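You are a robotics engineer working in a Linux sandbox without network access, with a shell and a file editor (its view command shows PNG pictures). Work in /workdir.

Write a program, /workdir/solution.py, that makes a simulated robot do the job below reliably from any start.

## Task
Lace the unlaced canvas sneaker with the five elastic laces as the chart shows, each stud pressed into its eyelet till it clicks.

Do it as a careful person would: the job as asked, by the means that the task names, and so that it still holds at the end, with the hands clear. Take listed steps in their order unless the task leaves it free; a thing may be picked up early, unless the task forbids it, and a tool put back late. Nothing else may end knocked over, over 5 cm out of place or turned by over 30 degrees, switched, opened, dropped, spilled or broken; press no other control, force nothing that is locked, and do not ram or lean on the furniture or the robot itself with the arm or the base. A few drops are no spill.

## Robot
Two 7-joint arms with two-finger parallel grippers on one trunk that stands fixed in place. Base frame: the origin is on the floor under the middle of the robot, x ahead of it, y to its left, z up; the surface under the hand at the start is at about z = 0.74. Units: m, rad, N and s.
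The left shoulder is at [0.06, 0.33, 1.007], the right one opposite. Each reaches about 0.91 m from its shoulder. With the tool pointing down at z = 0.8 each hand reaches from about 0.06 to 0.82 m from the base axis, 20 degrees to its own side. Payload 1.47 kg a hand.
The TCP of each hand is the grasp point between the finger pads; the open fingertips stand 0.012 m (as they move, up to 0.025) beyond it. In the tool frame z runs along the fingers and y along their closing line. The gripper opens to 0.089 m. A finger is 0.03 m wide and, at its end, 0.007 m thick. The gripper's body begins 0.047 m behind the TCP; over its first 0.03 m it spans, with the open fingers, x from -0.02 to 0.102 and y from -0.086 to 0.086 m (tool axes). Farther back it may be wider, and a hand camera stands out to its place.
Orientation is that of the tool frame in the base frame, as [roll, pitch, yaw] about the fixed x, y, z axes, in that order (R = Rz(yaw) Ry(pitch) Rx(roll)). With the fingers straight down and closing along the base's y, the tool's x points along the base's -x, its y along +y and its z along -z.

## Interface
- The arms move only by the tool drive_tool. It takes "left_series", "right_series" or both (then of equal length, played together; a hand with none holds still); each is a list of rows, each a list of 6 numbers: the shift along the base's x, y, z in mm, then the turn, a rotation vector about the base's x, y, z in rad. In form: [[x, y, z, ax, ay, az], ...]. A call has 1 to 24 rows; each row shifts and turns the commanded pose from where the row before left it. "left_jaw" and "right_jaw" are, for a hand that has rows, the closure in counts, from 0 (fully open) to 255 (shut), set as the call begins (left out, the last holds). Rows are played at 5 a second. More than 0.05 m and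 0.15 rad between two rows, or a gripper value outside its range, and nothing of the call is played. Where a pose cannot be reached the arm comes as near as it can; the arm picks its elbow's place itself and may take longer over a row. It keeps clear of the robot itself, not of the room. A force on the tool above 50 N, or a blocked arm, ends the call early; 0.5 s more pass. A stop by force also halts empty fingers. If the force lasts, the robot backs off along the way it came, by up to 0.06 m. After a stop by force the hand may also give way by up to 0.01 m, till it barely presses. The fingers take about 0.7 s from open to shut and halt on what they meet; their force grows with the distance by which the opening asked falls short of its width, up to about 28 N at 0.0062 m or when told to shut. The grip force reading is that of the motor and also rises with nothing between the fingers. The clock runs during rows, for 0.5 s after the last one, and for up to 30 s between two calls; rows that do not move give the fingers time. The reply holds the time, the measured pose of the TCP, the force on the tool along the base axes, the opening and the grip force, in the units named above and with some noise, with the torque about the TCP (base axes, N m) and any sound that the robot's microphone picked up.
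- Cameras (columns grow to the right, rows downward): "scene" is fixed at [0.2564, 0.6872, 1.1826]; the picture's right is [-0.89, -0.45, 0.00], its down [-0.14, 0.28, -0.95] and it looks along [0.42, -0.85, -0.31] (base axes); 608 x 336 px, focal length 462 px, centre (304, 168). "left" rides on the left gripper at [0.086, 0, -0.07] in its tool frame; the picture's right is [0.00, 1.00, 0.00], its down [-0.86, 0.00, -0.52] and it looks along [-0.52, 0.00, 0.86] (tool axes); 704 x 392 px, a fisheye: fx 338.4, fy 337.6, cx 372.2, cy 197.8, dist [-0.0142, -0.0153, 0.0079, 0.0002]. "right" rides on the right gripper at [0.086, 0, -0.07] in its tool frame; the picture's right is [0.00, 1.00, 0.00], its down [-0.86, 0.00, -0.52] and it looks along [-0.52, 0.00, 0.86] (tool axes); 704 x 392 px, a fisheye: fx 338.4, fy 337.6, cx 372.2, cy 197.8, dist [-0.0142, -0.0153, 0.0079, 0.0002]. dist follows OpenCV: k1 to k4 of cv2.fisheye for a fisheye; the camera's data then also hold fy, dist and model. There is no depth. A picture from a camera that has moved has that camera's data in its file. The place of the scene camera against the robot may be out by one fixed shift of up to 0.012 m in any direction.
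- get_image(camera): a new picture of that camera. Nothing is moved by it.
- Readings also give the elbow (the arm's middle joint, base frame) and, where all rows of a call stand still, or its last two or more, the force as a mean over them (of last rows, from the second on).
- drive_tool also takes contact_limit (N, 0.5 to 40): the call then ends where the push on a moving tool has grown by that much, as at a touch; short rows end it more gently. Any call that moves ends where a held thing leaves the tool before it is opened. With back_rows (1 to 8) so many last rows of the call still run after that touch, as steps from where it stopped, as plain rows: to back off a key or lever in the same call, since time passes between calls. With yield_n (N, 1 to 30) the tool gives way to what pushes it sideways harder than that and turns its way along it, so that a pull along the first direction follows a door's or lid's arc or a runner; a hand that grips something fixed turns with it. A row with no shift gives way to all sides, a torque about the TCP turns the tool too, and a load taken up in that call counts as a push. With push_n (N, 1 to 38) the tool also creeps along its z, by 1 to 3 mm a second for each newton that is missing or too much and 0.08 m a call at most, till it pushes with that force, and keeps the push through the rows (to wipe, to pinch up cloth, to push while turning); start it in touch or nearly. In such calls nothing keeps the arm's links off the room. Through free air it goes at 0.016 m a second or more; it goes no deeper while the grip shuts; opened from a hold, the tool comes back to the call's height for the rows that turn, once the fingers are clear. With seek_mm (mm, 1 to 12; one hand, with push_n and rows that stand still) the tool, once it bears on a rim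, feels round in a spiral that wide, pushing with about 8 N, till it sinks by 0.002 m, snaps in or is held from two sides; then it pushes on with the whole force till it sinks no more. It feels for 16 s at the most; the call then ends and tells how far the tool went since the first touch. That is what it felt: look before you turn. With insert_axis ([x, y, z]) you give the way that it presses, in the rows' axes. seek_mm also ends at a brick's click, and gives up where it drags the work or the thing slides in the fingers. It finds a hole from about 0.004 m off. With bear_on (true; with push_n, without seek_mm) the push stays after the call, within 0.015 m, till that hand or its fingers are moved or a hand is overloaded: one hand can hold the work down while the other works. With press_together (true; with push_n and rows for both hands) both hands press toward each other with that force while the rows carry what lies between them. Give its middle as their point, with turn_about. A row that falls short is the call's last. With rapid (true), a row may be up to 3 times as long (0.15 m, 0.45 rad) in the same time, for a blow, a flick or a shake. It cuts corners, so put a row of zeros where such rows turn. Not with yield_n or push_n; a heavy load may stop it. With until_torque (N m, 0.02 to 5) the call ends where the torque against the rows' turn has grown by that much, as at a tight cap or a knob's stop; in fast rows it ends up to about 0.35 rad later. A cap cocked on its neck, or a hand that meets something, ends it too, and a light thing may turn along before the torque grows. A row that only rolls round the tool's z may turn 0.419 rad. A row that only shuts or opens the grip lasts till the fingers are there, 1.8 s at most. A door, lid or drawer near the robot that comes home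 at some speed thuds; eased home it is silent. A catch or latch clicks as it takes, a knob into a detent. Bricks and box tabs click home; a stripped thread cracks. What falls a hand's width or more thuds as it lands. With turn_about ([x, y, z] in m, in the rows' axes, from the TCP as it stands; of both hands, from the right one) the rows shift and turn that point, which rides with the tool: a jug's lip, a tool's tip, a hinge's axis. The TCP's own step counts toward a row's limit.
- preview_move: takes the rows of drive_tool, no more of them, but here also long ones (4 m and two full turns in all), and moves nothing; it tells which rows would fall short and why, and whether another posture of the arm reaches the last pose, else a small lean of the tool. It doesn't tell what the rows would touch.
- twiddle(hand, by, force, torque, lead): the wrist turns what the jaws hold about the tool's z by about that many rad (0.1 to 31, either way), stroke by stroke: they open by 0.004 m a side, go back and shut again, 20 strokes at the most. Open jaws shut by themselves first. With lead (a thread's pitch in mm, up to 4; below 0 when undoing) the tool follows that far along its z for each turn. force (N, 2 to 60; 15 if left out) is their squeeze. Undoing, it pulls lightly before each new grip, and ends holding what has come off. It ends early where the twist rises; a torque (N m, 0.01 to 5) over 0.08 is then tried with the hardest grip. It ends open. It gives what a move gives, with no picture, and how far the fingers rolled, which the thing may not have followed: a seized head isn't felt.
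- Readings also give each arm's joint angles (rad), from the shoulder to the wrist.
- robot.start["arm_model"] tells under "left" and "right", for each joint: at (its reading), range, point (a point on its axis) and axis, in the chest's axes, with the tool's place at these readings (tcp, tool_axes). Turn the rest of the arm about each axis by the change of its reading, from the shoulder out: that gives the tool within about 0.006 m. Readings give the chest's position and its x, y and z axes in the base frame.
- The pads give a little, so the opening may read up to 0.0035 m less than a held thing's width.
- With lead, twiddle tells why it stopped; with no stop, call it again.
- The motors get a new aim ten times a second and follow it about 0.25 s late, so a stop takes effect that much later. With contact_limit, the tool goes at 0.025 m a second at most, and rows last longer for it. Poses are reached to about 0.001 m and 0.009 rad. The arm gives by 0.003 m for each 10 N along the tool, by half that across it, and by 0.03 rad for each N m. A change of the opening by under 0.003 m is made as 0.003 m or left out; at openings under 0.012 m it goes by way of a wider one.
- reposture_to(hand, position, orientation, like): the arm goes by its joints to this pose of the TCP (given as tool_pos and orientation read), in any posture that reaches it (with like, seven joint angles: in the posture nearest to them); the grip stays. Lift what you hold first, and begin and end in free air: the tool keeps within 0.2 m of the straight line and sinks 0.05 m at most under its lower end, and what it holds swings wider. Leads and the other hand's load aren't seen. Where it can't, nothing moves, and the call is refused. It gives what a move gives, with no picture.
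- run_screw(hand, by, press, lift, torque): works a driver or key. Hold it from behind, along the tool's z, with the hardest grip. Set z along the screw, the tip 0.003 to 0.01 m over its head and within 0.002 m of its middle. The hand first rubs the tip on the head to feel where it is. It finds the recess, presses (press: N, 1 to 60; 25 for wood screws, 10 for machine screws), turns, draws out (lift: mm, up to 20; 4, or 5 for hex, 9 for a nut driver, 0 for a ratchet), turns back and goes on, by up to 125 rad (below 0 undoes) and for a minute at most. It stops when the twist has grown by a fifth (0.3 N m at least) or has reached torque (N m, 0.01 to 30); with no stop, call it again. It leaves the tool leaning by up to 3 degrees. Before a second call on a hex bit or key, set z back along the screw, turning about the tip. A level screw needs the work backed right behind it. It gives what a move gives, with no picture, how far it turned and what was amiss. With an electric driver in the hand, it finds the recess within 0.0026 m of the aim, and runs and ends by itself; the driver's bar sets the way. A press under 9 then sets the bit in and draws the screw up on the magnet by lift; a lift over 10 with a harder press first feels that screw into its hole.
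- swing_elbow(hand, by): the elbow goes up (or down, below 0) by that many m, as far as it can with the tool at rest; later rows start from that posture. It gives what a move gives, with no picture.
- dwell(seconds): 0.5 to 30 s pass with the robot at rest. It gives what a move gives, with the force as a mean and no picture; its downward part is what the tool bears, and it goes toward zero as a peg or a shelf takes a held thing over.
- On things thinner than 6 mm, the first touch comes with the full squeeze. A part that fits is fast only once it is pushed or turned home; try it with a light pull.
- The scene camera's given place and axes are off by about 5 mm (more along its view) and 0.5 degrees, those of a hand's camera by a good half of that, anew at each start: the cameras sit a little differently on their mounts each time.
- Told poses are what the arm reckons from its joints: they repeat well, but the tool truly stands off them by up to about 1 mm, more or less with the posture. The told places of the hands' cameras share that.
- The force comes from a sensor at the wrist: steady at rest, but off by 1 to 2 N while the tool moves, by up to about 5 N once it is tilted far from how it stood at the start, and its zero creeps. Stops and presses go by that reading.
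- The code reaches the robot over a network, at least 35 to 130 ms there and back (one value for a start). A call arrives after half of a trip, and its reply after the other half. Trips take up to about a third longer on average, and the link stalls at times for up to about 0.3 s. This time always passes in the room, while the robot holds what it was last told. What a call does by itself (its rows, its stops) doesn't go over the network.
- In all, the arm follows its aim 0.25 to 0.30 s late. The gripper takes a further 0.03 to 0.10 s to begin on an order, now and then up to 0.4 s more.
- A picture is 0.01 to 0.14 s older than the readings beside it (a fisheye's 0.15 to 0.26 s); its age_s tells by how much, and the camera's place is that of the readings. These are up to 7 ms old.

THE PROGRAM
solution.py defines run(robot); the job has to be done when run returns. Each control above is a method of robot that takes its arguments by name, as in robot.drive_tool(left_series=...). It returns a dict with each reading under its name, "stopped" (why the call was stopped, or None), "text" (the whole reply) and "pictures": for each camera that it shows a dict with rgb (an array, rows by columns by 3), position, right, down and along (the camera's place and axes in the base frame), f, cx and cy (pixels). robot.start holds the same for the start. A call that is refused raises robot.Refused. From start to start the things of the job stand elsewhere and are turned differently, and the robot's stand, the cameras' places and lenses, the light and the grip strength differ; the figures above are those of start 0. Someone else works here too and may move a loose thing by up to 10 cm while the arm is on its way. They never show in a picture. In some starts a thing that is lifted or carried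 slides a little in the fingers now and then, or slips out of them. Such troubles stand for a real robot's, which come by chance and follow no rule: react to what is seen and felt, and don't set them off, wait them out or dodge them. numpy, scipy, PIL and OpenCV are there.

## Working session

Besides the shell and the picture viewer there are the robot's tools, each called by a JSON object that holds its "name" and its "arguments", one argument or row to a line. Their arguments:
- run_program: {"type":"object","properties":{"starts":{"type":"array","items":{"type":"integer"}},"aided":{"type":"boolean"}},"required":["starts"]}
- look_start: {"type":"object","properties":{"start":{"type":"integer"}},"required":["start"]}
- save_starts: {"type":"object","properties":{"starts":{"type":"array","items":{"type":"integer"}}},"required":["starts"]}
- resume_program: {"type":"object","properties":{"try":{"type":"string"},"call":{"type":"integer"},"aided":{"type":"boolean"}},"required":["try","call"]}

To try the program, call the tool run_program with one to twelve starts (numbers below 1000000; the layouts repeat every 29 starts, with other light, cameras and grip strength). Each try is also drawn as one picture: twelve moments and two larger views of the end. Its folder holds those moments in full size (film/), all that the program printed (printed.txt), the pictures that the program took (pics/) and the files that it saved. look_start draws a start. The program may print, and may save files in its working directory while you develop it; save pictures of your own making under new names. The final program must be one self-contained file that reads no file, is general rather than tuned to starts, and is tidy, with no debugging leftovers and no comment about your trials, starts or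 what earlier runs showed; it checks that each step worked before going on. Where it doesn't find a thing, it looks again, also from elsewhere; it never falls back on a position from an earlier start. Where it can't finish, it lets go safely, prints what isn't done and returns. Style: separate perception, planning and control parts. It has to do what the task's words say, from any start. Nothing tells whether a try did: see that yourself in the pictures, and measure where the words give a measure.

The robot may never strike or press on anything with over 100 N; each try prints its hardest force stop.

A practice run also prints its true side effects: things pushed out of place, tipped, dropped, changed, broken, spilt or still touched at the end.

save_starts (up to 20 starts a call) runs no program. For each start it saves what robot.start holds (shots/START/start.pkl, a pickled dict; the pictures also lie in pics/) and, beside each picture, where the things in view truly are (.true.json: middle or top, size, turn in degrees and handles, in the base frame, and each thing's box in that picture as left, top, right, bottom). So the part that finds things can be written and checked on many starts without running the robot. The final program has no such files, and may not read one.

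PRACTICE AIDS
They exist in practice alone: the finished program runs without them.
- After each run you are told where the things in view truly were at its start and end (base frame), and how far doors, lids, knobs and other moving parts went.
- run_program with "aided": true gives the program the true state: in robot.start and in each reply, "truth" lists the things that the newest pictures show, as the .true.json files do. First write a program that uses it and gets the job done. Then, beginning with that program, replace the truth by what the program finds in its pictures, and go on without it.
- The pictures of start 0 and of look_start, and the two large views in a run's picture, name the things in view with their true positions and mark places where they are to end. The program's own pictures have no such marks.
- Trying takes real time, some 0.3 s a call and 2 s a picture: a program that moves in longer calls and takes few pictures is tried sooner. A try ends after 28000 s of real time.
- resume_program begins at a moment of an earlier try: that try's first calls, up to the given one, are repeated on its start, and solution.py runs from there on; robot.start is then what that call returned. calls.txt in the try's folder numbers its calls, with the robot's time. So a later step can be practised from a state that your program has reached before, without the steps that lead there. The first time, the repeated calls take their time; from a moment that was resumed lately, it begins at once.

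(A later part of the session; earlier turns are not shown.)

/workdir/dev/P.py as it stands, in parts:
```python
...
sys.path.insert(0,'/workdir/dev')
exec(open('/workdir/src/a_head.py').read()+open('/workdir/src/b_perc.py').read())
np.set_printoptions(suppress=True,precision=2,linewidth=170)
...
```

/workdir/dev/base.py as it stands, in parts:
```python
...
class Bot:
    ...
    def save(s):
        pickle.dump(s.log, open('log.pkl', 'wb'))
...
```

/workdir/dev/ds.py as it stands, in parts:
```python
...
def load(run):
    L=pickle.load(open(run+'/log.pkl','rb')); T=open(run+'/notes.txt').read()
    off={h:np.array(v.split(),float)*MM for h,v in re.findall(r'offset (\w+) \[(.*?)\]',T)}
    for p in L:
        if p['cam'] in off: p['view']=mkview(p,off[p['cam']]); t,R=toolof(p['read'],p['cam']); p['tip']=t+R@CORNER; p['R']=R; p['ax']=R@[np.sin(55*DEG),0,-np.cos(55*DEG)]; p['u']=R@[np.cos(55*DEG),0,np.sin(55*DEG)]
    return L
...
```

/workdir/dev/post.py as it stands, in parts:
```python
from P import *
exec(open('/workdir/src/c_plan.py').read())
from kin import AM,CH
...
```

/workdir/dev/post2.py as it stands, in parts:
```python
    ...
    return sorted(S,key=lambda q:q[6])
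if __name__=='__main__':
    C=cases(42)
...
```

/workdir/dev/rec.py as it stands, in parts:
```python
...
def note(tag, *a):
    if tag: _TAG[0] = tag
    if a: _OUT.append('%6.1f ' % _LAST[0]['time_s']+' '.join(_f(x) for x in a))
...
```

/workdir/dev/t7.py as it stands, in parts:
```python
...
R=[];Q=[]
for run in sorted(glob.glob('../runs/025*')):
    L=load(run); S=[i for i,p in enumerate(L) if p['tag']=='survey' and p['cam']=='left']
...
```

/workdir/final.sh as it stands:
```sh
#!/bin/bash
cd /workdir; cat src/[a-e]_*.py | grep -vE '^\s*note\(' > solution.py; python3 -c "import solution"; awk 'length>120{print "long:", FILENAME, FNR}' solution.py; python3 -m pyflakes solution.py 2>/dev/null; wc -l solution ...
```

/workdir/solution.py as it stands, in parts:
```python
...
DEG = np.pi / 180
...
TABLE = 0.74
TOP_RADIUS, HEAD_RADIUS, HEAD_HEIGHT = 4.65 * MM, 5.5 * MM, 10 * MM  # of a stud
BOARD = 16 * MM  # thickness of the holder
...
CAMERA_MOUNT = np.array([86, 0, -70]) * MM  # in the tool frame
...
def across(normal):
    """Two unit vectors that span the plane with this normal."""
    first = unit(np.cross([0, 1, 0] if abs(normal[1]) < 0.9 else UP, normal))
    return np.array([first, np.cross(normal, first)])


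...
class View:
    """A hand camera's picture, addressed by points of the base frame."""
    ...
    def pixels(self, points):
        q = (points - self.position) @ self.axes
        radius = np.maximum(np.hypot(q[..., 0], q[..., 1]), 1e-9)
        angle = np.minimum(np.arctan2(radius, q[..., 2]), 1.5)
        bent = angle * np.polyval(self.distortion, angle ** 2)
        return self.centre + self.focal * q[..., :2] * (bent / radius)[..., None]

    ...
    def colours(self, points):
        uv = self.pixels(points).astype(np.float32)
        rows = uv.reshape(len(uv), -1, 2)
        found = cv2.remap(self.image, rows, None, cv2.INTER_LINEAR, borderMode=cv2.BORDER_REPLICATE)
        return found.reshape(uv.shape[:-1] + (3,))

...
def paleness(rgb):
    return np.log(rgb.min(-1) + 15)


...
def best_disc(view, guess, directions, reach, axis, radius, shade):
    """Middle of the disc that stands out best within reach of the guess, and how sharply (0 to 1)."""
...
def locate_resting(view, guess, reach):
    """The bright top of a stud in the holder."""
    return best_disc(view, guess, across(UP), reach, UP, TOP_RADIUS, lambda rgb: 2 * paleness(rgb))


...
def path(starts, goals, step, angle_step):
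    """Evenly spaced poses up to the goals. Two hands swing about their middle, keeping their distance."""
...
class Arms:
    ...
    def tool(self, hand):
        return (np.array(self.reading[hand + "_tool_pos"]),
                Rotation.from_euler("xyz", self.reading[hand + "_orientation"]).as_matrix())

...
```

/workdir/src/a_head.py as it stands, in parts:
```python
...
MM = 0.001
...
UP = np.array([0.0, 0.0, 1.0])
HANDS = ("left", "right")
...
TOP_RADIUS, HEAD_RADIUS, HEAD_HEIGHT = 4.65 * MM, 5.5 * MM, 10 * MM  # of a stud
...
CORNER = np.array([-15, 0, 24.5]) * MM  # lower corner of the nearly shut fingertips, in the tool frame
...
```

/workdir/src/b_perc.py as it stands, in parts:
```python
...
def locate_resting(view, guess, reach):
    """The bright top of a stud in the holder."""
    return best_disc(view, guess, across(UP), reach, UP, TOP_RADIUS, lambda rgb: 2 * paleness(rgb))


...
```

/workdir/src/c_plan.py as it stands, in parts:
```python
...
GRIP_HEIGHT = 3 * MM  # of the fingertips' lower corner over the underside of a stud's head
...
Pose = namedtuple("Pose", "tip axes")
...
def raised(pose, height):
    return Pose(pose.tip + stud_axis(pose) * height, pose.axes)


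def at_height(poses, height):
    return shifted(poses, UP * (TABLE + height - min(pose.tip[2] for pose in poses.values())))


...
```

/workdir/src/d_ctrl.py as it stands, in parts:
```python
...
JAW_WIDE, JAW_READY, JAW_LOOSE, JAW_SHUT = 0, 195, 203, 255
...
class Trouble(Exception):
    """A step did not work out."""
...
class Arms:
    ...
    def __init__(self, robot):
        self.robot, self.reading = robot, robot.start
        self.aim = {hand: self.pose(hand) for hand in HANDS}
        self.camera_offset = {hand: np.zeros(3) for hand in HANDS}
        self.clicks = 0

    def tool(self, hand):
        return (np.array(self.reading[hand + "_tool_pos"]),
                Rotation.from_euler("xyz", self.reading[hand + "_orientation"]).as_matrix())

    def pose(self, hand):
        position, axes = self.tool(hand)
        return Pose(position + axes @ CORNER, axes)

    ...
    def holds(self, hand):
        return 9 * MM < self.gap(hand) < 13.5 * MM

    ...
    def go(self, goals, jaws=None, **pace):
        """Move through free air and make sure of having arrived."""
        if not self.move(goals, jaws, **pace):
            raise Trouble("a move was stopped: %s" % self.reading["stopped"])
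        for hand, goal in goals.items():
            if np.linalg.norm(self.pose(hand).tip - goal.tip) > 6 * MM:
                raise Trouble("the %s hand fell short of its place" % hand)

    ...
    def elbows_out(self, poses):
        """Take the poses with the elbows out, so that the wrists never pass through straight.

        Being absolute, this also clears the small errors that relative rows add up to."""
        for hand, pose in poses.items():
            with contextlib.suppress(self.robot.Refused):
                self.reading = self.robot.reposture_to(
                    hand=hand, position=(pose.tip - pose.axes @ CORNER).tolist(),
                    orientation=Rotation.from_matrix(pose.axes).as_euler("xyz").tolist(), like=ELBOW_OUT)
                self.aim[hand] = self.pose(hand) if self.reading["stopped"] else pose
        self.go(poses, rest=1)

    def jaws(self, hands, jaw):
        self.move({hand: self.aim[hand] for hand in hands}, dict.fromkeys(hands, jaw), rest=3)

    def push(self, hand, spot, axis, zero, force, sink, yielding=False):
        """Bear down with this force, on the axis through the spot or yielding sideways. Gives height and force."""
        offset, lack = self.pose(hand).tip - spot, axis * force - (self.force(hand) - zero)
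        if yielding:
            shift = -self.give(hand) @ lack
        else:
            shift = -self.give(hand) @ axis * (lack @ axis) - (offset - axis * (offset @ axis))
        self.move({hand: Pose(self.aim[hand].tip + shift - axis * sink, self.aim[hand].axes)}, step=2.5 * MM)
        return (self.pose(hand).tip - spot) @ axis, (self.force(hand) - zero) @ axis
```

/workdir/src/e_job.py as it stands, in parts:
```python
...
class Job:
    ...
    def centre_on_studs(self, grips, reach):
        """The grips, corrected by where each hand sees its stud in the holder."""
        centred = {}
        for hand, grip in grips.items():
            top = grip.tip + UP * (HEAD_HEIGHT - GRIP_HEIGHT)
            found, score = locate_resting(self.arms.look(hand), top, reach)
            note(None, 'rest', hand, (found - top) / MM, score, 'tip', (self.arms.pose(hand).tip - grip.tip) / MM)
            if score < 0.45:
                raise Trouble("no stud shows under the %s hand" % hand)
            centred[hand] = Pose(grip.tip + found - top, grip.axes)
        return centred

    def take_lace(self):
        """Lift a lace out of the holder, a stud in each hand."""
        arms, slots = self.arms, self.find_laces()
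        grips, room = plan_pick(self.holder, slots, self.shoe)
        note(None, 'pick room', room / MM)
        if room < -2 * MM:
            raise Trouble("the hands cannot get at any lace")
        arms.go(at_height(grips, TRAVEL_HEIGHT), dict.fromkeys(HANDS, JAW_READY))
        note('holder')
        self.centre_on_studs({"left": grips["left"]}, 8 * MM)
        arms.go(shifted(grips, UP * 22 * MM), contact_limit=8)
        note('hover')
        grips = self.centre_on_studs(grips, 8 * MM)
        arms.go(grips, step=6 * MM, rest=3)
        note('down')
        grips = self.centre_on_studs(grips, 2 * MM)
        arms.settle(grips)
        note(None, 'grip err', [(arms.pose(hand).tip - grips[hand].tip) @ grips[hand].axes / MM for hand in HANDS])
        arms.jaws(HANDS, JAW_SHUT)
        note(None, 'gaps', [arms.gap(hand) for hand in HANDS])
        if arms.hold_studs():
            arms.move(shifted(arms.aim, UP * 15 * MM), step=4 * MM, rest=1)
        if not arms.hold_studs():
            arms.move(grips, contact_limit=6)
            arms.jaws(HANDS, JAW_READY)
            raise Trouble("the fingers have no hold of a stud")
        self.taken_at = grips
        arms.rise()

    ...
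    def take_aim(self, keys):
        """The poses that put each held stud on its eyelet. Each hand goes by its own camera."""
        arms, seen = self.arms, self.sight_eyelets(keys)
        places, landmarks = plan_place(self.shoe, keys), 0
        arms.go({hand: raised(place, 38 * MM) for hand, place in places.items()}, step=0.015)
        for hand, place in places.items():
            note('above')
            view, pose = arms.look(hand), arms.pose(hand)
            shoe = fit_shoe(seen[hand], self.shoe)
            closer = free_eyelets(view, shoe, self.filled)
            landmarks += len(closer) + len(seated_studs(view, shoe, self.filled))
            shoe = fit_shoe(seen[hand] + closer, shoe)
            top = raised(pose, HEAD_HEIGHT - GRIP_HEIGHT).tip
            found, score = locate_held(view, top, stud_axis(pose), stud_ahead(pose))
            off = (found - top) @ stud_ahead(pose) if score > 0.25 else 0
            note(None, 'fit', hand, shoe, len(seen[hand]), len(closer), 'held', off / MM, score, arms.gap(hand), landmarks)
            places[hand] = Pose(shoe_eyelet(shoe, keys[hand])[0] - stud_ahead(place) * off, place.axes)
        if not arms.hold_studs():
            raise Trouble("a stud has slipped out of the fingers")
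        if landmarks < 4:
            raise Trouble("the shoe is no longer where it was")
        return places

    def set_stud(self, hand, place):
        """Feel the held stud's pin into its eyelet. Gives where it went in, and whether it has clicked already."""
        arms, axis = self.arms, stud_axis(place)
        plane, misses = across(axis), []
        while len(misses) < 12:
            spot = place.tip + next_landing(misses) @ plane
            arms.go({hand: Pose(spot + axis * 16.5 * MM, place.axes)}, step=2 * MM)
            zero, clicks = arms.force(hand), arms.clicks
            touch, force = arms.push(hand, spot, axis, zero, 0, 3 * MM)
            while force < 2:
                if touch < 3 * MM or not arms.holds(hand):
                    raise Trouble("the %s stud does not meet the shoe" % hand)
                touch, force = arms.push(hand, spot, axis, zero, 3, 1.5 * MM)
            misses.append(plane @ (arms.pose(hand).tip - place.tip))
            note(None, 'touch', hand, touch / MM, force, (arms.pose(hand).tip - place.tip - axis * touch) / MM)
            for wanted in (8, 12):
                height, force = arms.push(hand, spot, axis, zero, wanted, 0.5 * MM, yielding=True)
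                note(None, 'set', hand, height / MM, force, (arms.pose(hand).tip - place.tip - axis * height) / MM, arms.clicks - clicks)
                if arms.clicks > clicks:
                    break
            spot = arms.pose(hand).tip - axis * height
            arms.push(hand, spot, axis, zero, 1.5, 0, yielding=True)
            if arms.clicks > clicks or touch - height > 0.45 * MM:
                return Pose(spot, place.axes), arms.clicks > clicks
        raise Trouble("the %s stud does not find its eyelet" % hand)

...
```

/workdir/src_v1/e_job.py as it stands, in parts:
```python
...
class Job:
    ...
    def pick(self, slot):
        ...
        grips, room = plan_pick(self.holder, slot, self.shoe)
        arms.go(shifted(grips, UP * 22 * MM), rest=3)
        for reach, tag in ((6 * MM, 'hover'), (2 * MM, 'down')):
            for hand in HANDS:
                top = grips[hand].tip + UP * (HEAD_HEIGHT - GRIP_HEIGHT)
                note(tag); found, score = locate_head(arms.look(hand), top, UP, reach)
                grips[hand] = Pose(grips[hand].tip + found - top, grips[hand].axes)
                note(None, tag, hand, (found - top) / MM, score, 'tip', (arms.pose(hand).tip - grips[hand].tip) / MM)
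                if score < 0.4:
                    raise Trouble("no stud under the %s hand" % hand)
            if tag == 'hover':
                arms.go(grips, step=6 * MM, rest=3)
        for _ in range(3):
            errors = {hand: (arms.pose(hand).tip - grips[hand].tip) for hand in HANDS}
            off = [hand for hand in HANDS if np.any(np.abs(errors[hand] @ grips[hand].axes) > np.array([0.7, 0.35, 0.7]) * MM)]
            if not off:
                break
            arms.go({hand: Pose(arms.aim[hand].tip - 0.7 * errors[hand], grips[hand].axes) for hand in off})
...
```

```bash
cd /workdir && cp -r src dev/src_v36 && python - <<'E'
import re
p='src/d_ctrl.py'; s=open(p).read()
def rep(s,a,b):
    assert s.count(a)==1,(a,s.count(a)); return s.replace(a,b)
s=rep(s,'''        self.aim = {hand: self.pose(hand) for hand in HANDS}
        self.camera_offset = {hand: np.zeros(3) for hand in HANDS}
''','''        self.camera_offset = {hand: np.zeros(3) for hand in HANDS}
        self.tool_offset = {hand: np.zeros(3) for hand in HANDS}  # from the told place to the true one
        self.aim = {hand: self.pose(hand) for hand in HANDS}
''')
s=rep(s,'''        return (np.array(self.reading[hand + "_tool_pos"]),
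''','''        return (self.reading[hand + "_tool_pos"] + self.tool_offset[hand],
''')
s=rep(s,'''position=(pose.tip - pose.axes @ CORNER).tolist(),''','''position=(pose.tip - pose.axes @ CORNER - self.tool_offset[hand]).tolist(),''')
s=rep(s,'''        return (self.pose(hand).tip - spot) @ axis, (self.force(hand) - zero) @ axis
''','''        return (self.pose(hand).tip - spot) @ axis, (self.force(hand) - zero) @ axis

    def touch_down(self, hand, spot, axis, zero, lowest):
        """Sink along the axis through the spot until something bears. Gives that height."""
        height, force = self.push(hand, spot, axis, zero, 0, 3 * MM)
        while force < 2:
            if height < lowest:
                raise Trouble("the %s hand meets nothing where it should" % hand)
            height, force = self.push(hand, spot, axis, zero, 3, 1.5 * MM)
        return height

    def gauge(self, hand, spot):
        """Touch a spot of known height with the shut fingertips, to learn how high the hand truly stands."""
        above = {hand: Pose(spot + UP * 5 * MM, self.aim[hand].axes)}
        self.go(above, step=5 * MM)
        error = UP * self.touch_down(hand, spot, UP, self.force(hand), -5 * MM)
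        self.tool_offset[hand] -= error
        self.aim[hand] = Pose(self.aim[hand].tip - error, self.aim[hand].axes)
        note(None, 'gauge', hand, error[2] / MM, self.tool_offset[hand][2] / MM)
        self.go(above, step=5 * MM, rest=0)
''')
open(p,'w').write(s)
p='src/e_job.py'; s=open(p).read()
s=rep(s,'''        grips = self.centre_on_studs(grips, 8 * MM)
        arms.go(grips, step=6 * MM, rest=3)
''','''        grips = self.centre_on_studs(grips, 8 * MM)
        arms.jaws(HANDS, JAW_SHUT)
        for hand, grip in grips.items():
            arms.gauge(hand, stud_top(grip))
        arms.jaws(HANDS, JAW_READY)
        arms.go(grips, step=6 * MM, rest=3)
''')
s=rep(s,'''            top = grip.tip + UP * (HEAD_HEIGHT - GRIP_HEIGHT)
''','''            top = stud_top(grip)
''')
s=rep(s,'''            top = raised(pose, HEAD_HEIGHT - GRIP_HEIGHT).tip
''','''            top = stud_top(pose)
''')
a=s.index('            touch, force = arms.push(hand, spot, axis, zero, 0, 3 * MM)'); b=s.index("            note(None, 'touch'") if "            note(None, 'touch'" in s else None
print(s[a-300:a+900])
open(p,'w').write(s)
p='src/c_plan.py'; s=open(p).read()
s=rep(s,'''def at_height(''','''def stud_top(pose):
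    """The middle of the top of a stud that is gripped in this pose."""
    return raised(pose, HEAD_HEIGHT - GRIP_HEIGHT).tip


def at_height(''')
open(p,'w').write(s)
E
```

```text
lf.arms, stud_axis(place)
        plane, misses = across(axis), []
        while len(misses) < 12:
            spot = place.tip + next_landing(misses) @ plane
            arms.go({hand: Pose(spot + axis * 16.5 * MM, place.axes)}, step=2 * MM)
            zero, clicks = arms.force(hand), arms.clicks
            touch, force = arms.push(hand, spot, axis, zero, 0, 3 * MM)
            while force < 2:
                if touch < 3 * MM or not arms.holds(hand):
                    raise Trouble("the %s stud does not meet the shoe" % hand)
                touch, force = arms.push(hand, spot, axis, zero, 3, 1.5 * MM)
            misses.append(plane @ (arms.pose(hand).tip - place.tip))
            note(None, 'touch', hand, touch / MM, force, (arms.pose(hand).tip - place.tip - axis * touch) / MM)
            for wanted in (8, 12):
                height, force = arms.push(hand, spot, axis, zero, wanted, 0.5 * MM, yielding=True)
                note(None, 'set', hand, height / MM, force, (arms.pose(hand).tip - place.tip - axis * height) / MM, arms.clicks - clicks)
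                if arms.clicks > clicks:
                    break
            spot = arms.pose(hand).tip - axis * height
        
```

```bash
cd /workdir && python - <<'E'
def rep(s,a,b):
    assert s.count(a)==1,(a,s.count(a)); return s.replace(a,b)
p='src/e_job.py'; s=open(p).read()
s=rep(s,'''            touch, force = arms.push(hand, spot, axis, zero, 0, 3 * MM)
            while force < 2:
                if touch < 3 * MM or not arms.holds(hand):
                    raise Trouble("the %s stud does not meet the shoe" % hand)
                touch, force = arms.push(hand, spot, axis, zero, 3, 1.5 * MM)
''','''            touch = arms.touch_down(hand, spot, axis, zero, 3 * MM)
            if not arms.holds(hand):
                raise Trouble("a stud has slipped out of the fingers")
''')
s=rep(s,"note(None, 'touch', hand, touch / MM, force,","note(None, 'touch', hand, touch / MM, (arms.force(hand) - zero) @ axis,")
open(p,'w').write(s)
p='src/d_ctrl.py'; s=open(p).read()
s=rep(s,'''(self.reading[hand + "_tool_pos"] + self.tool_offset[hand],''','''(np.array(self.reading[hand + "_tool_pos"]) + self.tool_offset[hand],''')
s=rep(s,"spot + UP * 5 * MM, self.aim","spot + UP * 7 * MM, self.aim")
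s=rep(s,"self.force(hand), -5 * MM)","self.force(hand), -4 * MM)")
open(p,'w').write(s)
E
diff -u dev/src_v36/e_job.py src/e_job.py | grep '^[+-]'; ./build.sh
```

```text
--- dev/src_v36/e_job.py	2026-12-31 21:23:36.155416860 +0000
+++ src/e_job.py	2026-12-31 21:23:55.027438561 +0000
-            top = grip.tip + UP * (HEAD_HEIGHT - GRIP_HEIGHT)
+            top = stud_top(grip)
+        arms.jaws(HANDS, JAW_SHUT)
+        for hand, grip in grips.items():
+            arms.gauge(hand, stud_top(grip))
+        arms.jaws(HANDS, JAW_READY)
-            top = raised(pose, HEAD_HEIGHT - GRIP_HEIGHT).tip
+            top = stud_top(pose)
-            touch, force = arms.push(hand, spot, axis, zero, 0, 3 * MM)
-            while force < 2:
-                if touch < 3 * MM or not arms.holds(hand):
-                    raise Trouble("the %s stud does not meet the shoe" % hand)
-                touch, force = arms.push(hand, spot, axis, zero, 3, 1.5 * MM)
+            touch = arms.touch_down(hand, spot, axis, zero, 3 * MM)
+            if not arms.holds(hand):
+                raise Trouble("a stud has slipped out of the fingers")
-            note(None, 'touch', hand, touch / MM, force, (arms.pose(hand).tip - place.tip - axis * touch) / MM)
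+            note(None, 'touch', hand, touch / MM, (arms.force(hand) - zero) @ axis, (arms.pose(hand).tip - place.tip - axis * touch) / MM)
```

{"name": "run_program", "arguments": {
  "starts": [650001,151,121,132]
}}

```text
start 650001: the program ran to its end; ended at 547 s after 382 calls; force stops 0; side effects: none; picture: runs/033_start650001/film.png
truly, at the start (base frame, m): elastic lace middle [0.614, 0.106, 0.758]; lace stud middle [0.6, 0.13, 0.757], turned -80.0 degrees; lace stud middle [0.609, 0.079, 0.757], turned -80.0 degrees; elastic lace middle [0.648, 0.112, 0.758]; lace stud middle [0.633, 0.136, 0.757], turned -80.0 degrees; lace stud middle [0.642, 0.085, 0.757], turned -80.0 degrees; elastic lace middle [0.681, 0.118, 0.758]; lace stud middle [0.667, 0.142, 0.757], turned -80.0 degrees; lace stud middle [0.676, 0.091, 0.757], turned -80.0 degrees; elastic lace middle [0.714, 0.124, 0.758]; lace stud middle [0.7, 0.148, 0.757], turned -80.0 degrees; lace stud middle [0.709, 0.097, 0.757], turned -80.0 degrees; elastic lace middle [0.748, 0.13, 0.758]; lace stud middle [0.734, 0.154, 0.757], turned -80.0 degrees; lace stud middle [0.743, 0.103, 0.757], turned -80.0 degrees; lace holder middle [0.678, 0.118, 0.748], turned -80.0 degrees
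truly, at the end (base frame, m): elastic lace middle [0.706, -0.083, 0.798]; lace stud middle [0.709, -0.056, 0.8], turned -35.0 degrees; lace stud middle [0.7, -0.106, 0.8], turned -52.0 degrees; elastic lace middle [0.677, -0.077, 0.799]; lace stud middle [0.69, -0.053, 0.803], turned -41.0 degrees; lace stud middle [0.662, -0.1, 0.806], turned -55.0 degrees; elastic lace middle [0.678, -0.077, 0.801]; lace stud middle [0.671, -0.05, 0.806], turned -54.0 degrees; lace stud middle [0.681, -0.103, 0.803], turned -64.0 degrees; elastic lace middle [0.638, -0.071, 0.805]; lace stud middle [0.652, -0.047, 0.809], turned -55.0 degrees; lace stud middle [0.624, -0.094, 0.812], turned -65.0 degrees; elastic lace middle [0.639, -0.07, 0.807]; lace stud middle [0.632, -0.043, 0.812], turned -64.0 degrees; lace stud middle [0.643, -0.097, 0.809], turned -96.0 degrees; unlaced canvas sneaker middle [0.645, -0.07, 0.781], turned -100.0 degrees
All five laces are in, and each stud has clicked.

start 151: the program ran to its end; ended at 548 s after 388 calls; force stops 0; side effects: none; picture: runs/033_start151/film.png
truly, at the start (base frame, m): elastic lace middle [0.621, 0.087, 0.758]; lace stud middle [0.599, 0.104, 0.757], turned -58.0 degrees; lace stud middle [0.626, 0.06, 0.757], turned -58.0 degrees; elastic lace middle [0.65, 0.105, 0.758]; lace stud middle [0.627, 0.122, 0.757], turned -58.0 degrees; lace stud middle [0.655, 0.078, 0.757], turned -58.0 degrees; elastic lace middle [0.678, 0.123, 0.758]; lace stud middle [0.656, 0.14, 0.757], turned -58.0 degrees; lace stud middle [0.684, 0.096, 0.757], turned -58.0 degrees; elastic lace middle [0.707, 0.141, 0.758]; lace stud middle [0.685, 0.158, 0.757], turned -58.0 degrees; lace stud middle [0.713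, 0.114, 0.757], turned -58.0 degrees; elastic lace middle [0.736, 0.16, 0.758]; lace stud middle [0.714, 0.176, 0.757], turned -58.0 degrees; lace stud middle [0.741, 0.132, 0.757], turned -58.0 degrees; unlaced canvas sneaker middle [0.678, -0.114, 0.781], turned -85.0 degrees
truly, at the end (base frame, m): elastic lace middle [0.739, -0.111, 0.798]; lace stud middle [0.735, -0.084, 0.8], turned -47.0 degrees; lace stud middle [0.739, -0.135, 0.799], turned -58.0 degrees; elastic lace middle [0.71, -0.113, 0.799]; lace stud middle [0.716, -0.086, 0.803], turned -48.0 degrees; lace stud middle [0.701, -0.139, 0.806], turned -58.0 degrees; elastic lace middle [0.714, -0.11, 0.8]; lace stud middle [0.696, -0.088, 0.806], turned -47.0 degrees; lace stud middle [0.72, -0.137, 0.803], turned -57.0 degrees; elastic lace middle [0.671, -0.116, 0.805]; lace stud middle [0.677, -0.09, 0.809], turned -49.0 degrees; lace stud middle [0.663, -0.142, 0.812], turned -58.0 degrees; elastic lace middle [0.676, -0.114, 0.806]; lace stud middle [0.658, -0.092, 0.812], turned -48.0 degrees; lace stud middle [0.682, -0.14, 0.809], turned -57.0 degrees; unlaced canvas sneaker middle [0.677, -0.114, 0.781], turned -85.0 degrees
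All five laces are in, and each stud has clicked.

start 121: the program ran to its end; ended at 471 s after 343 calls; force stops 0; side effects: none; picture: runs/033_start121/film.png
truly, at the start (base frame, m): elastic lace middle [0.615, 0.113, 0.758]; lace stud middle [0.607, 0.14, 0.757], turned -93.0 degrees; lace stud middle [0.604, 0.088, 0.757], turned -93.0 degrees; elastic lace middle [0.649, 0.111, 0.758]; lace stud middle [0.641, 0.138, 0.757], turned -93.0 degrees; lace stud middle [0.638, 0.086, 0.757], turned -93.0 degrees; elastic lace middle [0.683, 0.109, 0.758]; lace stud middle [0.675, 0.136, 0.757], turned -93.0 degrees; lace stud middle [0.672, 0.084, 0.757], turned -93.0 degrees; elastic lace middle [0.717, 0.107, 0.758]; lace stud middle [0.709, 0.134, 0.757], turned -93.0 degrees; lace stud middle [0.706, 0.082, 0.757], turned -93.0 degrees; lace stud middle [0.743, 0.132, 0.757], turned -93.0 degrees; lace stud middle [0.74, 0.08, 0.757], turned -93.0 degrees; unlaced canvas sneaker middle [0.637, -0.097, 0.781], turned -112.0 degrees; lace holder middle [0.68, 0.109, 0.748], turned -93.0 degrees
truly, at the end (base frame, m): elastic lace middle [0.693, -0.123, 0.798]; lace stud middle [0.701, -0.098, 0.801], turned -61.0 degrees; lace stud middle [0.682, -0.145, 0.8], turned -87.0 degrees; elastic lace middle [0.665, -0.111, 0.799]; lace stud middle [0.683, -0.09, 0.803], turned -70.0 degrees; lace stud middle [0.646, -0.131, 0.807], turned -78.0 degrees; elastic lace middle [0.671, -0.111, 0.8]; lace stud middle [0.665, -0.083, 0.806], turned -70.0 degrees; lace stud middle [0.664, -0.138, 0.804], turned -90.0 degrees; elastic lace middle [0.629, -0.097, 0.805]; lace stud middle [0.647, -0.076, 0.809], turned -117.0 degrees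; lace stud middle [0.61, -0.116, 0.812], turned -131.0 degrees; elastic lace middle [0.635, -0.096, 0.806]; lace stud middle [0.63, -0.069, 0.812], turned -118.0 degrees; lace stud middle [0.628, -0.123, 0.809], turned -148.0 degrees; unlaced canvas sneaker middle [0.636, -0.097, 0.781], turned -112.0 degrees
All five laces are in, and each stud has clicked.

start 132: the program ran to its end; ended at 506 s after 361 calls; force stops 0; side effects: none; picture: runs/033_start132/film.png
truly, at the start (base frame, m): elastic lace middle [0.548, 0.03, 0.758]; lace stud middle [0.541, 0.057, 0.757], turned -95.0 degrees; lace stud middle [0.536, 0.005, 0.757], turned -95.0 degrees; elastic lace middle [0.582, 0.027, 0.758]; lace stud middle [0.575, 0.054, 0.757], turned -95.0 degrees; lace stud middle [0.57, 0.002, 0.757], turned -95.0 degrees; elastic lace middle [0.616, 0.024, 0.758]; lace stud middle [0.609, 0.05, 0.757], turned -95.0 degrees; lace stud middle [0.604, -0.001, 0.757], turned -95.0 degrees; elastic lace middle [0.65, 0.02, 0.758]; lace stud middle [0.638, -0.005, 0.757], turned -95.0 degrees; elastic lace middle [0.684, 0.017, 0.758]; lace stud middle [0.676, 0.044, 0.757], turned -95.0 degrees; lace stud middle [0.672, -0.008, 0.757], turned -95.0 degrees; unlaced canvas sneaker middle [0.656, -0.129, 0.781], turned -93.0 degrees; lace holder middle [0.613, 0.024, 0.748], turned -95.0 degrees
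truly, at the end (base frame, m): elastic lace middle [0.717, -0.135, 0.798]; lace stud middle [0.717, -0.109, 0.8], turned -45.0 degrees; lace stud middle [0.715, -0.159, 0.8], turned -71.0 degrees; elastic lace middle [0.688, -0.133, 0.799]; lace stud middle [0.698, -0.108, 0.803], turned -56.0 degrees; lace stud middle [0.676, -0.157, 0.806], turned -64.0 degrees; elastic lace middle [0.693, -0.131, 0.8]; lace stud middle [0.679, -0.107, 0.806], turned -56.0 degrees; lace stud middle [0.695, -0.158, 0.803], turned -54.0 degrees; elastic lace middle [0.649, -0.13, 0.805]; lace stud middle [0.659, -0.105, 0.809], turned -56.0 degrees; lace stud middle [0.638, -0.156, 0.813], turned -55.0 degrees; elastic lace middle [0.649, -0.13, 0.807]; lace stud middle [0.64, -0.104, 0.812], turned -55.0 degrees; lace stud middle [0.656, -0.157, 0.809], turned -54.0 degrees; unlaced canvas sneaker middle [0.656, -0.129, 0.781], turned -93.0 degrees
All five laces are in, and each stud has clicked.
```

```bash
cd /workdir && cat > dev/g.py <<'E'
import glob,sys,numpy as np
for d in sorted(glob.glob(sys.argv[1])):
    L=[l.split() for l in open(d+'/notes.txt')]
    print(d, 'troubles', [' '.join(p) for p in L if len(p)>1 and (p[1]=='TROUBLE' or 'stopped' in ' '.join(p))])
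    for h in ('left','right'):
        g=[p[4] for p in L if len(p)>4 and p[1]=='gauge' and p[2]==h]
        t=[p[3] for p in L if len(p)>4 and p[1]=='touch' and p[2]==h]
        c=[L[i-1][3] for i,p in enumerate(L) if len(p)>2 and p[1]=='snap' and L[i-1][2]==h]
        print('  ',h,'offset',*['%.1f'%float(x) for x in g],'| touch',*['%.1f'%float(x) for x in t],'| click',*['%.1f'%float(x) for x in c])
E
python dev/g.py 'runs/033*'; ./final.sh
```

```text
runs/033_start121 troubles []
   left offset 0.1 0.2 0.0 -0.0 0.1 | touch 10.4 10.7 10.5 10.5 10.9 | click 12.3 11.4 10.8 11.0 10.5
   right offset 0.2 0.1 0.3 1.2 1.3 | touch 9.8 9.7 9.2 11.3 11.1 | click 11.8 11.7 11.9
runs/033_start132 troubles []
   left offset 1.2 1.0 0.8 1.0 0.6 | touch 10.9 9.3 11.0 11.5 11.3 | click 11.3 11.5 10.9 11.5 11.2
   right offset -0.5 -0.3 -0.4 -0.2 -0.4 | touch 9.2 10.9 10.7 8.8 10.8 | click 10.8 11.1 10.7
runs/033_start151 troubles ['30.0 TROUBLE no stud shows under the right hand', '46.4 TROUBLE no stud shows under the right hand']
   left offset 0.4 0.5 0.3 0.3 0.3 | touch 11.2 10.0 11.0 11.2 10.7 | click 12.0 11.3 11.2 10.8
   right offset 0.2 0.5 0.5 0.7 0.6 | touch 11.2 10.9 10.6 10.0 11.5 | click 10.8 10.7 11.1 11.3 11.3
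runs/033_start650001 troubles []
   left offset 1.2 1.3 1.2 1.0 1.1 | touch 10.5 11.4 9.9 8.8 10.5 | click 10.4 11.6 10.3 10.5 10.8
   right offset 3.9 3.9 4.0 3.9 4.2 | touch 9.9 10.2 11.0 11.0 10.0 | click 10.6 10.6 10.8 10.4 10.7
908 solution.py
```

```bash
cd /workdir && head -42 runs/033_start151/notes.txt | cut -c1-140; python - <<'E'
import pickle,numpy as np
from PIL import Image, ImageDraw
L=pickle.load(open('runs/033_start151/log.pkl','rb'))
idx=[i for i,p in enumerate(L) if p['tag']=='hover' and p['cam']=='right'][:3]
sv=[i for i,p in enumerate(L) if p['tag']=='survey'][:2]
out=Image.new("RGB",(1408,392+330))
for k,i in enumerate(sv): out.paste(Image.fromarray(L[i]['rgb']),(704*k,0))
for k,i in enumerate(idx):
    im=Image.fromarray(L[i]['rgb']).crop((372-110,227,372+110,392)).resize((440,330),Image.LANCZOS)
    ImageDraw.Draw(im).text((4,4),str(i),fill=(255,255,0)); out.paste(im,(440*k,392))
out.save('dev/z.png')
E
```

```text
  13.9    pic 0 calib left call 6
  13.9 offset left [-3.36 0.42 3.16] 0.83
  13.9    pic 1 calib right call 7
  13.9 offset right [0.76 2.12 2.33] 0.87
  19.5    pic 2 survey left call 12
  19.5    pic 3 survey right call 13
  19.5 shoe (0.6780 -0.1140 6.0) 0.87
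  19.5 holder (0.6760 0.1240 33.0) 0.90 [0 1 2 3 4]
  19.5 pick room 11.21
  25.6    pic 4 holder left call 15
  25.6 rest left [-0.30 -0.90 0.00] 0.88 tip [0.40 0.58 106.08]
  30.0    pic 5 hover left call 17
  30.0 rest left [-0.20 -1.10 0.00] 0.96 tip [0.22 -0.21 21.88]
  30.0    pic 6 hover right call 18
  30.0 rest right [-1.80 -1.30 0.00] 0.42 tip [-0.21 0.07 21.94]
  30.0 TROUBLE no stud shows under the right hand
  37.3    pic 7 survey left call 24
  37.3    pic 8 survey right call 25
  37.3 shoe (0.6780 -0.1140 6.0) 0.90
  37.3 holder (0.6760 0.1240 33.0) 0.88 [0 1 2 3 4]
  37.3 pick room 11.21
  42.0    pic 9 holder left call 27
  42.0 rest left [-0.30 -0.80 0.00] 0.88 tip [0.20 0.58 105.98]
  46.4    pic 10 hover left call 29
  46.4 rest left [0.00 -0.90 0.00] 0.96 tip [-0.14 -0.65 21.68]
  46.4    pic 11 hover right call 30
  46.4 rest right [-1.30 -1.10 0.00] 0.43 tip [-0.34 -0.19 21.84]
  46.4 TROUBLE no stud shows under the right hand
  53.8    pic 12 survey left call 36
  53.8    pic 13 survey right call 37
  53.8 shoe (0.6780 -0.1140 6.0) 0.92
  53.8 holder (0.6760 0.1240 33.0) 0.91 [0 1 2 3 4]
  53.8 pick room 11.21
  58.4    pic 14 holder left call 39
  58.4 rest left [-0.40 -0.80 0.00] 0.91 tip [-0.05 0.11 106.00]
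  62.9    pic 15 hover left call 41
  62.9 rest left [-0.20 -0.90 0.00] 0.96 tip [-0.04 -0.19 21.50]
  62.9    pic 16 hover right call 42
  62.9 rest right [-1.70 -1.20 0.00] 0.47 tip [0.10 -0.16 21.56]
  70.6 gauge left -0.43 0.43
  77.4 gauge right -0.19 0.19
  82.0    pic 17 down left call 56
```

View /workdir/dev/z.png

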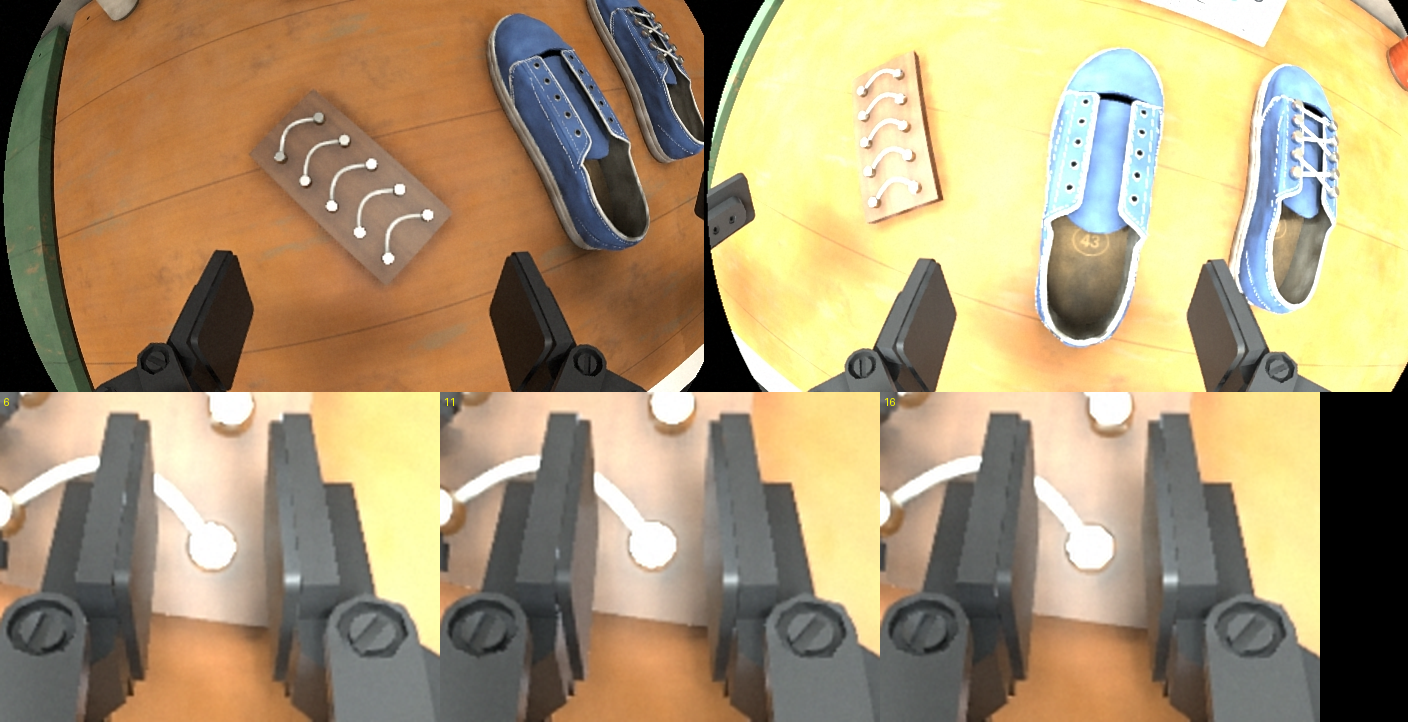

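```bash
cd /workdir && cat > dev/t8.py <<'E'
import sys,glob,pickle,numpy as np
sys.path.insert(0,'/workdir')
from solution import *
from multiprocessing import Pool
def one(d):
    L=pickle.load(open(d+'/log.pkl','rb')); off={}
    for l in open(d+'/notes.txt'):
        p=l.replace('[',' ').replace(']',' ').split()
        if len(p)>5 and p[1]=='offset': off[p[2]]=np.array(p[3:6],float)*MM
    R=[];rng=np.random.default_rng(0)
    for p in [p for p in L if p['tag'] in('holder','hover','down')][:12]:
        h=p['cam']; t=np.array(p['read'][h+'_tool_pos']); A=Rotation.from_euler('xyz',p['read'][h+'_orientation']).as_matrix()
        pos=t+A@(CAMERA_MOUNT+off[h]); top=t+A@CORNER; top[2]=TABLE+BOARD+HEAD_HEIGHT
        v=View(p,pos); ref,_=locate_resting(v,top,8*MM)
        ang=np.arange(0,360,10)*DEG; ring=ref+8*MM*np.c_[np.cos(ang),np.sin(ang),0*ang]
        level=np.percentile(v.colours(ring).min(-1),60)
        # the same picture with the stud painted over by the wood around it
        import cv2
        m=np.zeros(p['rgb'].shape[:2],np.uint8); c=ref+7*MM*np.c_[np.cos(ang),np.sin(ang),0*ang]
        cv2.fillConvexPoly(m,cv2.convexHull(np.vstack([v.pixels(c),v.pixels(c-UP*0.01)]).astype(np.int32)),1)
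        empty=p['rgb'].copy(); wood=np.median(v.colours(ring),0)
        empty[m>0]=np.clip(wood+rng.normal(0,4,((m>0).sum(),3)),0,255)
        for target in (None,35,200,225,240):
            k=1 if target is None else target/level
            for pos_neg,img in ((1,p['rgb']),(0,empty)):
                q=dict(p); q['rgb']=np.clip(img*k+(rng.normal(0,3,img.shape) if k<1 else 0),0,255); w=View(q,pos)
                for g in (2,4,6,10):
                    f,s=best_disc(w,top,across(UP),8*MM,UP,TOP_RADIUS,lambda rgb:g*paleness(rgb))
                    R.append((target or 0,pos_neg,g,s,np.linalg.norm(f-ref)/MM,level,p['tag']=='holder'))
    return R
if __name__=='__main__':
    ds=sorted(glob.glob('runs/025*')+glob.glob('runs/024*')+glob.glob('runs/033*'))
    with Pool(4) as P: R=np.array(sum(P.map(one,ds),[]),float)
    print('board levels',np.percentile(R[:,5],[0,5,50,95,99,100]).round())
    for t in (0,35,200,225,240):
        for g in (2,4,6,10):
            a=R[(R[:,0]==t)&(R[:,2]==g)]; P_,N=a[a[:,1]==1],a[a[:,1]==0]
            print(t,g,'stud score min/2%%/med %.2f %.2f %.2f'%(*np.percentile(P_[:,3],[0,2,50]),),'err med/98/max %.1f %.1f %.1f'%(*np.percentile(P_[:,4],[50,98,100]),),'| none med/98/max %.2f %.2f %.2f'%(*np.percentile(N[:,3],[50,98,100]),))
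E
nproc; OMP_NUM_THREADS=1 timeout 560 python dev/t8.py
```

```text
2
board levels [ 40.  53.  74.  96. 180. 207.]
0 2 stud score min/2%/med 0.42 0.71 0.93 err med/98/max 0.0 0.0 0.0 | none med/98/max 0.21 0.32 0.36
0 4 stud score min/2%/med 0.63 0.94 1.00 err med/98/max 0.1 0.2 0.3 | none med/98/max 0.30 0.45 0.47
0 6 stud score min/2%/med 0.74 0.99 1.00 err med/98/max 0.1 0.2 0.4 | none med/98/max 0.36 0.52 0.55
0 10 stud score min/2%/med 0.83 1.00 1.00 err med/98/max 0.1 0.3 0.4 | none med/98/max 0.43 0.57 0.61
35 2 stud score min/2%/med 0.30 0.67 0.90 err med/98/max 0.0 0.1 0.5 | none med/98/max 0.20 0.30 0.33
35 4 stud score min/2%/med 0.50 0.91 0.99 err med/98/max 0.0 0.2 0.7 | none med/98/max 0.31 0.44 0.48
35 6 stud score min/2%/med 0.62 0.98 1.00 err med/98/max 0.1 0.2 0.3 | none med/98/max 0.37 0.50 0.56
35 10 stud score min/2%/med 0.73 1.00 1.00 err med/98/max 0.1 0.3 0.4 | none med/98/max 0.46 0.59 0.63
200 2 stud score min/2%/med 0.20 0.22 0.41 err med/98/max 0.7 1.6 1.8 | none med/98/max 0.18 0.28 0.31
200 4 stud score min/2%/med 0.34 0.36 0.58 err med/98/max 0.3 1.7 1.8 | none med/98/max 0.29 0.40 0.43
200 6 stud score min/2%/med 0.41 0.44 0.69 err med/98/max 0.1 1.7 1.8 | none med/98/max 0.35 0.46 0.51
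200 10 stud score min/2%/med 0.47 0.50 0.79 err med/98/max 0.1 1.8 2.0 | none med/98/max 0.43 0.56 0.60
225 2 stud score min/2%/med 0.13 0.15 0.35 err med/98/max 0.7 1.7 2.0 | none med/98/max 0.18 0.25 0.31
225 4 stud score min/2%/med 0.24 0.27 0.50 err med/98/max 0.7 1.7 2.0 | none med/98/max 0.28 0.36 0.43
225 6 stud score min/2%/med 0.31 0.35 0.58 err med/98/max 0.4 1.8 2.0 | none med/98/max 0.34 0.43 0.47
225 10 stud score min/2%/med 0.39 0.44 0.67 err med/98/max 0.2 1.8 1.9 | none med/98/max 0.43 0.53 0.56
240 2 stud score min/2%/med 0.09 0.11 0.30 err med/98/max 0.7 7.8 14.5 | none med/98/max 0.18 0.25 0.31
240 4 stud score min/2%/med 0.17 0.20 0.46 err med/98/max 0.7 1.7 8.0 | none med/98/max 0.28 0.35 0.42
240 6 stud score min/2%/med 0.24 0.28 0.53 err med/98/max 0.7 1.7 1.9 | none med/98/max 0.34 0.42 0.47
240 10 stud score min/2%/med 0.32 0.37 0.60 err med/98/max 0.4 1.8 11.2 | none med/98/max 0.43 0.52 0.56
```

```bash
cd /workdir && python - <<'E'
def rep(s,a,b):
    assert s.count(a)==1,(a,s.count(a)); return s.replace(a,b)
p='src/b_perc.py'; s=open(p).read()
s=rep(s,"reach, UP, TOP_RADIUS, lambda rgb: 2 * paleness(rgb))","reach, UP, TOP_RADIUS, lambda rgb: 4 * paleness(rgb))")
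open(p,'w').write(s)
p='src/e_job.py'; s=open(p).read()
s=rep(s,"            if score < 0.45:\n","            if score < 0.4:\n")
open(p,'w').write(s)
E
./final.sh; grep -h "fit right" runs/033_start151/notes.txt | cut -c1-100;  grep -hE "standing right|shoe \(" runs/033_start151/notes.txt | cut -c1-70 | tail -12
```

```text
908 solution.py
  94.0 fit right (0.6788 -0.1131 5.4) 6 4 held 1.10 0.52 0.0116 8
 197.0 fit right (0.6785 -0.1129 5.1) 6 3 held 0.0000 0.52 0.0112 10
 299.5 fit right (0.6783 -0.1128 5.4) 3 2 held 0.70 0.46 0.0112 9
 397.9 fit right (0.6783 -0.1127 5.3) 4 1 held 0.40 0.67 0.0112 13
 499.9 fit right (0.6778 -0.1129 5.1) 2 1 held 0.50 0.60 0.0112 13
 193.9 shoe (0.6780 -0.1140 6.0) 0.96
 231.8 standing right [-0.50 -0.50 0.02] 0.79
 258.3 shoe (0.6780 -0.1140 6.0) 0.97
 296.4 shoe (0.6800 -0.1140 6.0) 0.96
 335.5 standing right [0.18 -0.60 -0.11] 0.80
 352.6 shoe (0.6780 -0.1140 6.0) 0.98
 394.8 shoe (0.6800 -0.1140 6.0) 0.99
 437.4 standing right [0.39 -0.20 -0.09] 0.83
 454.1 shoe (0.6780 -0.1140 6.0) 0.99
 496.6 shoe (0.6780 -0.1140 6.0) 0.99
 523.4 standing right [0.31 0.60 0.02] 0.80
 541.3 shoe (0.6780 -0.1140 6.0) 1.00
```

{"name": "save_starts", "arguments": {
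  "starts": [200,201,202,203,204,205,206,207,208,209,210,211,212,213,214,215,216,217,218,219]
}}

```text
shots/200: start.pkl, pics/000_scene.true.json, pics/000_right.true.json, pics/000_left.true.json
shots/201: start.pkl, pics/000_scene.true.json, pics/000_right.true.json, pics/000_left.true.json
shots/202: start.pkl, pics/000_scene.true.json, pics/000_right.true.json, pics/000_left.true.json
shots/203: start.pkl, pics/000_scene.true.json, pics/000_right.true.json, pics/000_left.true.json
shots/204: start.pkl, pics/000_scene.true.json, pics/000_right.true.json, pics/000_left.true.json
shots/205: start.pkl, pics/000_scene.true.json, pics/000_right.true.json, pics/000_left.true.json
shots/206: start.pkl, pics/000_scene.true.json, pics/000_right.true.json, pics/000_left.true.json
shots/207: start.pkl, pics/000_scene.true.json, pics/000_right.true.json, pics/000_left.true.json
shots/208: start.pkl, pics/000_scene.true.json, pics/000_right.true.json, pics/000_left.true.json
shots/209: start.pkl, pics/000_scene.true.json, pics/000_right.true.json, pics/000_left.true.json
shots/210: start.pkl, pics/000_scene.true.json, pics/000_right.true.json, pics/000_left.true.json
shots/211: start.pkl, pics/000_scene.true.json, pics/000_right.true.json, pics/000_left.true.json
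shots/212: start.pkl, pics/000_scene.true.json, pics/000_right.true.json, pics/000_left.true.json
shots/213: start.pkl, pics/000_scene.true.json, pics/000_right.true.json, pics/000_left.true.json
shots/214: start.pkl, pics/000_scene.true.json, pics/000_right.true.json, pics/000_left.true.json
shots/215: start.pkl, pics/000_scene.true.json, pics/000_right.true.json, pics/000_left.true.json
shots/216: start.pkl, pics/000_scene.true.json, pics/000_right.true.json, pics/000_left.true.json
shots/217: start.pkl, pics/000_scene.true.json, pics/000_right.true.json, pics/000_left.true.json
shots/218: start.pkl, pics/000_scene.true.json, pics/000_right.true.json, pics/000_left.true.json
shots/219: start.pkl, pics/000_scene.true.json, pics/000_right.true.json, pics/000_left.true.json
```

```bash
cd /workdir && python - <<'E'
import glob,numpy as np,re
from PIL import Image
rows=[];seen=set()
for d in sorted(glob.glob('runs/02[3-589]*')+glob.glob('runs/030*')):
    s=int(d.split('start')[1])
    if s in seen: continue
    seen.add(s)
    for h in('left','right'):
        f=sorted(glob.glob(d+'/pics/*_%s.png'%h))
        if len(f)<3: continue
        a=np.array(Image.open(f[0]).convert('RGB'))[20:240,150:560].reshape(-1,3); b=np.array(Image.open(f[2]).convert('RGB'))[20:240,150:560].reshape(-1,3)
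        rows.append((np.median(b,0)[1],s,s%29,h,np.median(b,0),np.median(a,0),a.mean().round()))
rows.sort(key=lambda r:r[0])
print(len(rows),np.percentile([r[0] for r in rows],[5,25,50,75,95]))
for r in rows[:4]+rows[-8:]: print(*r[1:])
print()
for d in sorted(glob.glob('shots/2[01]?')):
    print(d[6:],*[np.median(np.array(Image.open(d+'/pics/000_%s.png'%h).convert('RGB'))[20:240,150:560].reshape(-1,3),0).astype(int) for h in('left','right')],end=' | ')
out=Image.new('RGB',(1408,392))
for k,f in enumerate(('runs/029_start151/pics/000_right.png','runs/029_start151/pics/000_left.png')): out.paste(Image.open(f),(704*k,0))
out.save('dev/z.png')
E
```

```text
138 [ 80.85  98.   107.   114.75 129.3 ]
20417 1 right [114.  69.  38.] [124.  73.  39.] 93.0
104 17 left [118.  73.  42.] [141.  88.  50.] 98.0
104 17 right [111.  74.  47.] [142.  91.  56.] 95.0
20417 1 left [126.  75.  42.] [161.  93.  49.] 104.0
125 9 left [192. 129.  77.] [199. 131.  74.] 129.0
145 0 left [206. 131.  73.] [217. 135.  73.] 137.0
120 4 left [192. 133.  82.] [198. 133.  78.] 132.0
103 16 right [198. 134.  82.] [203. 135.  80.] 137.0
136 20 left [206. 135.  73.] [255. 177.  96.] 168.0
149 4 right [206. 135.  81.] [205. 131.  75.] 131.0
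152 7 left [254. 179. 109.] [255. 197. 119.] 186.0
151 6 right [254. 254. 175.] [255. 249. 156.] 214.0

200 [178 112  66] [140  91  51] | 201 [174 109  58] [149  94  53] | 202 [143  93  51] [124  83  48] | 203 [161 100  54] [142  89  48] | 204 [225 136  70] [174 110  57] | 205 [179 121  71] [209 141  86] | 206 [165 102  51] [157  95  47] | 207 [153  88  44] [139  84  45] | 208 [182 110  58] [142  89  50] | 209 [206 130  66] [190 126  68] | 210 [201 136  77] [183 124  73] | 211 [192 119  58] [170 104  54] | 212 [178 115  64] [164 108  62] | 213 [158  97  51] [144  89  49] | 214 [187 112  58] [154 100  57] | 215 [210 129  70] [162 102  58] | 216 [193 126  72] [186 107  58] | 217 [254 177 107] [183 125  79] | 218 [187 122  70] [164 108  63] | 219 [205 121  62] [178 112  62] | 
```

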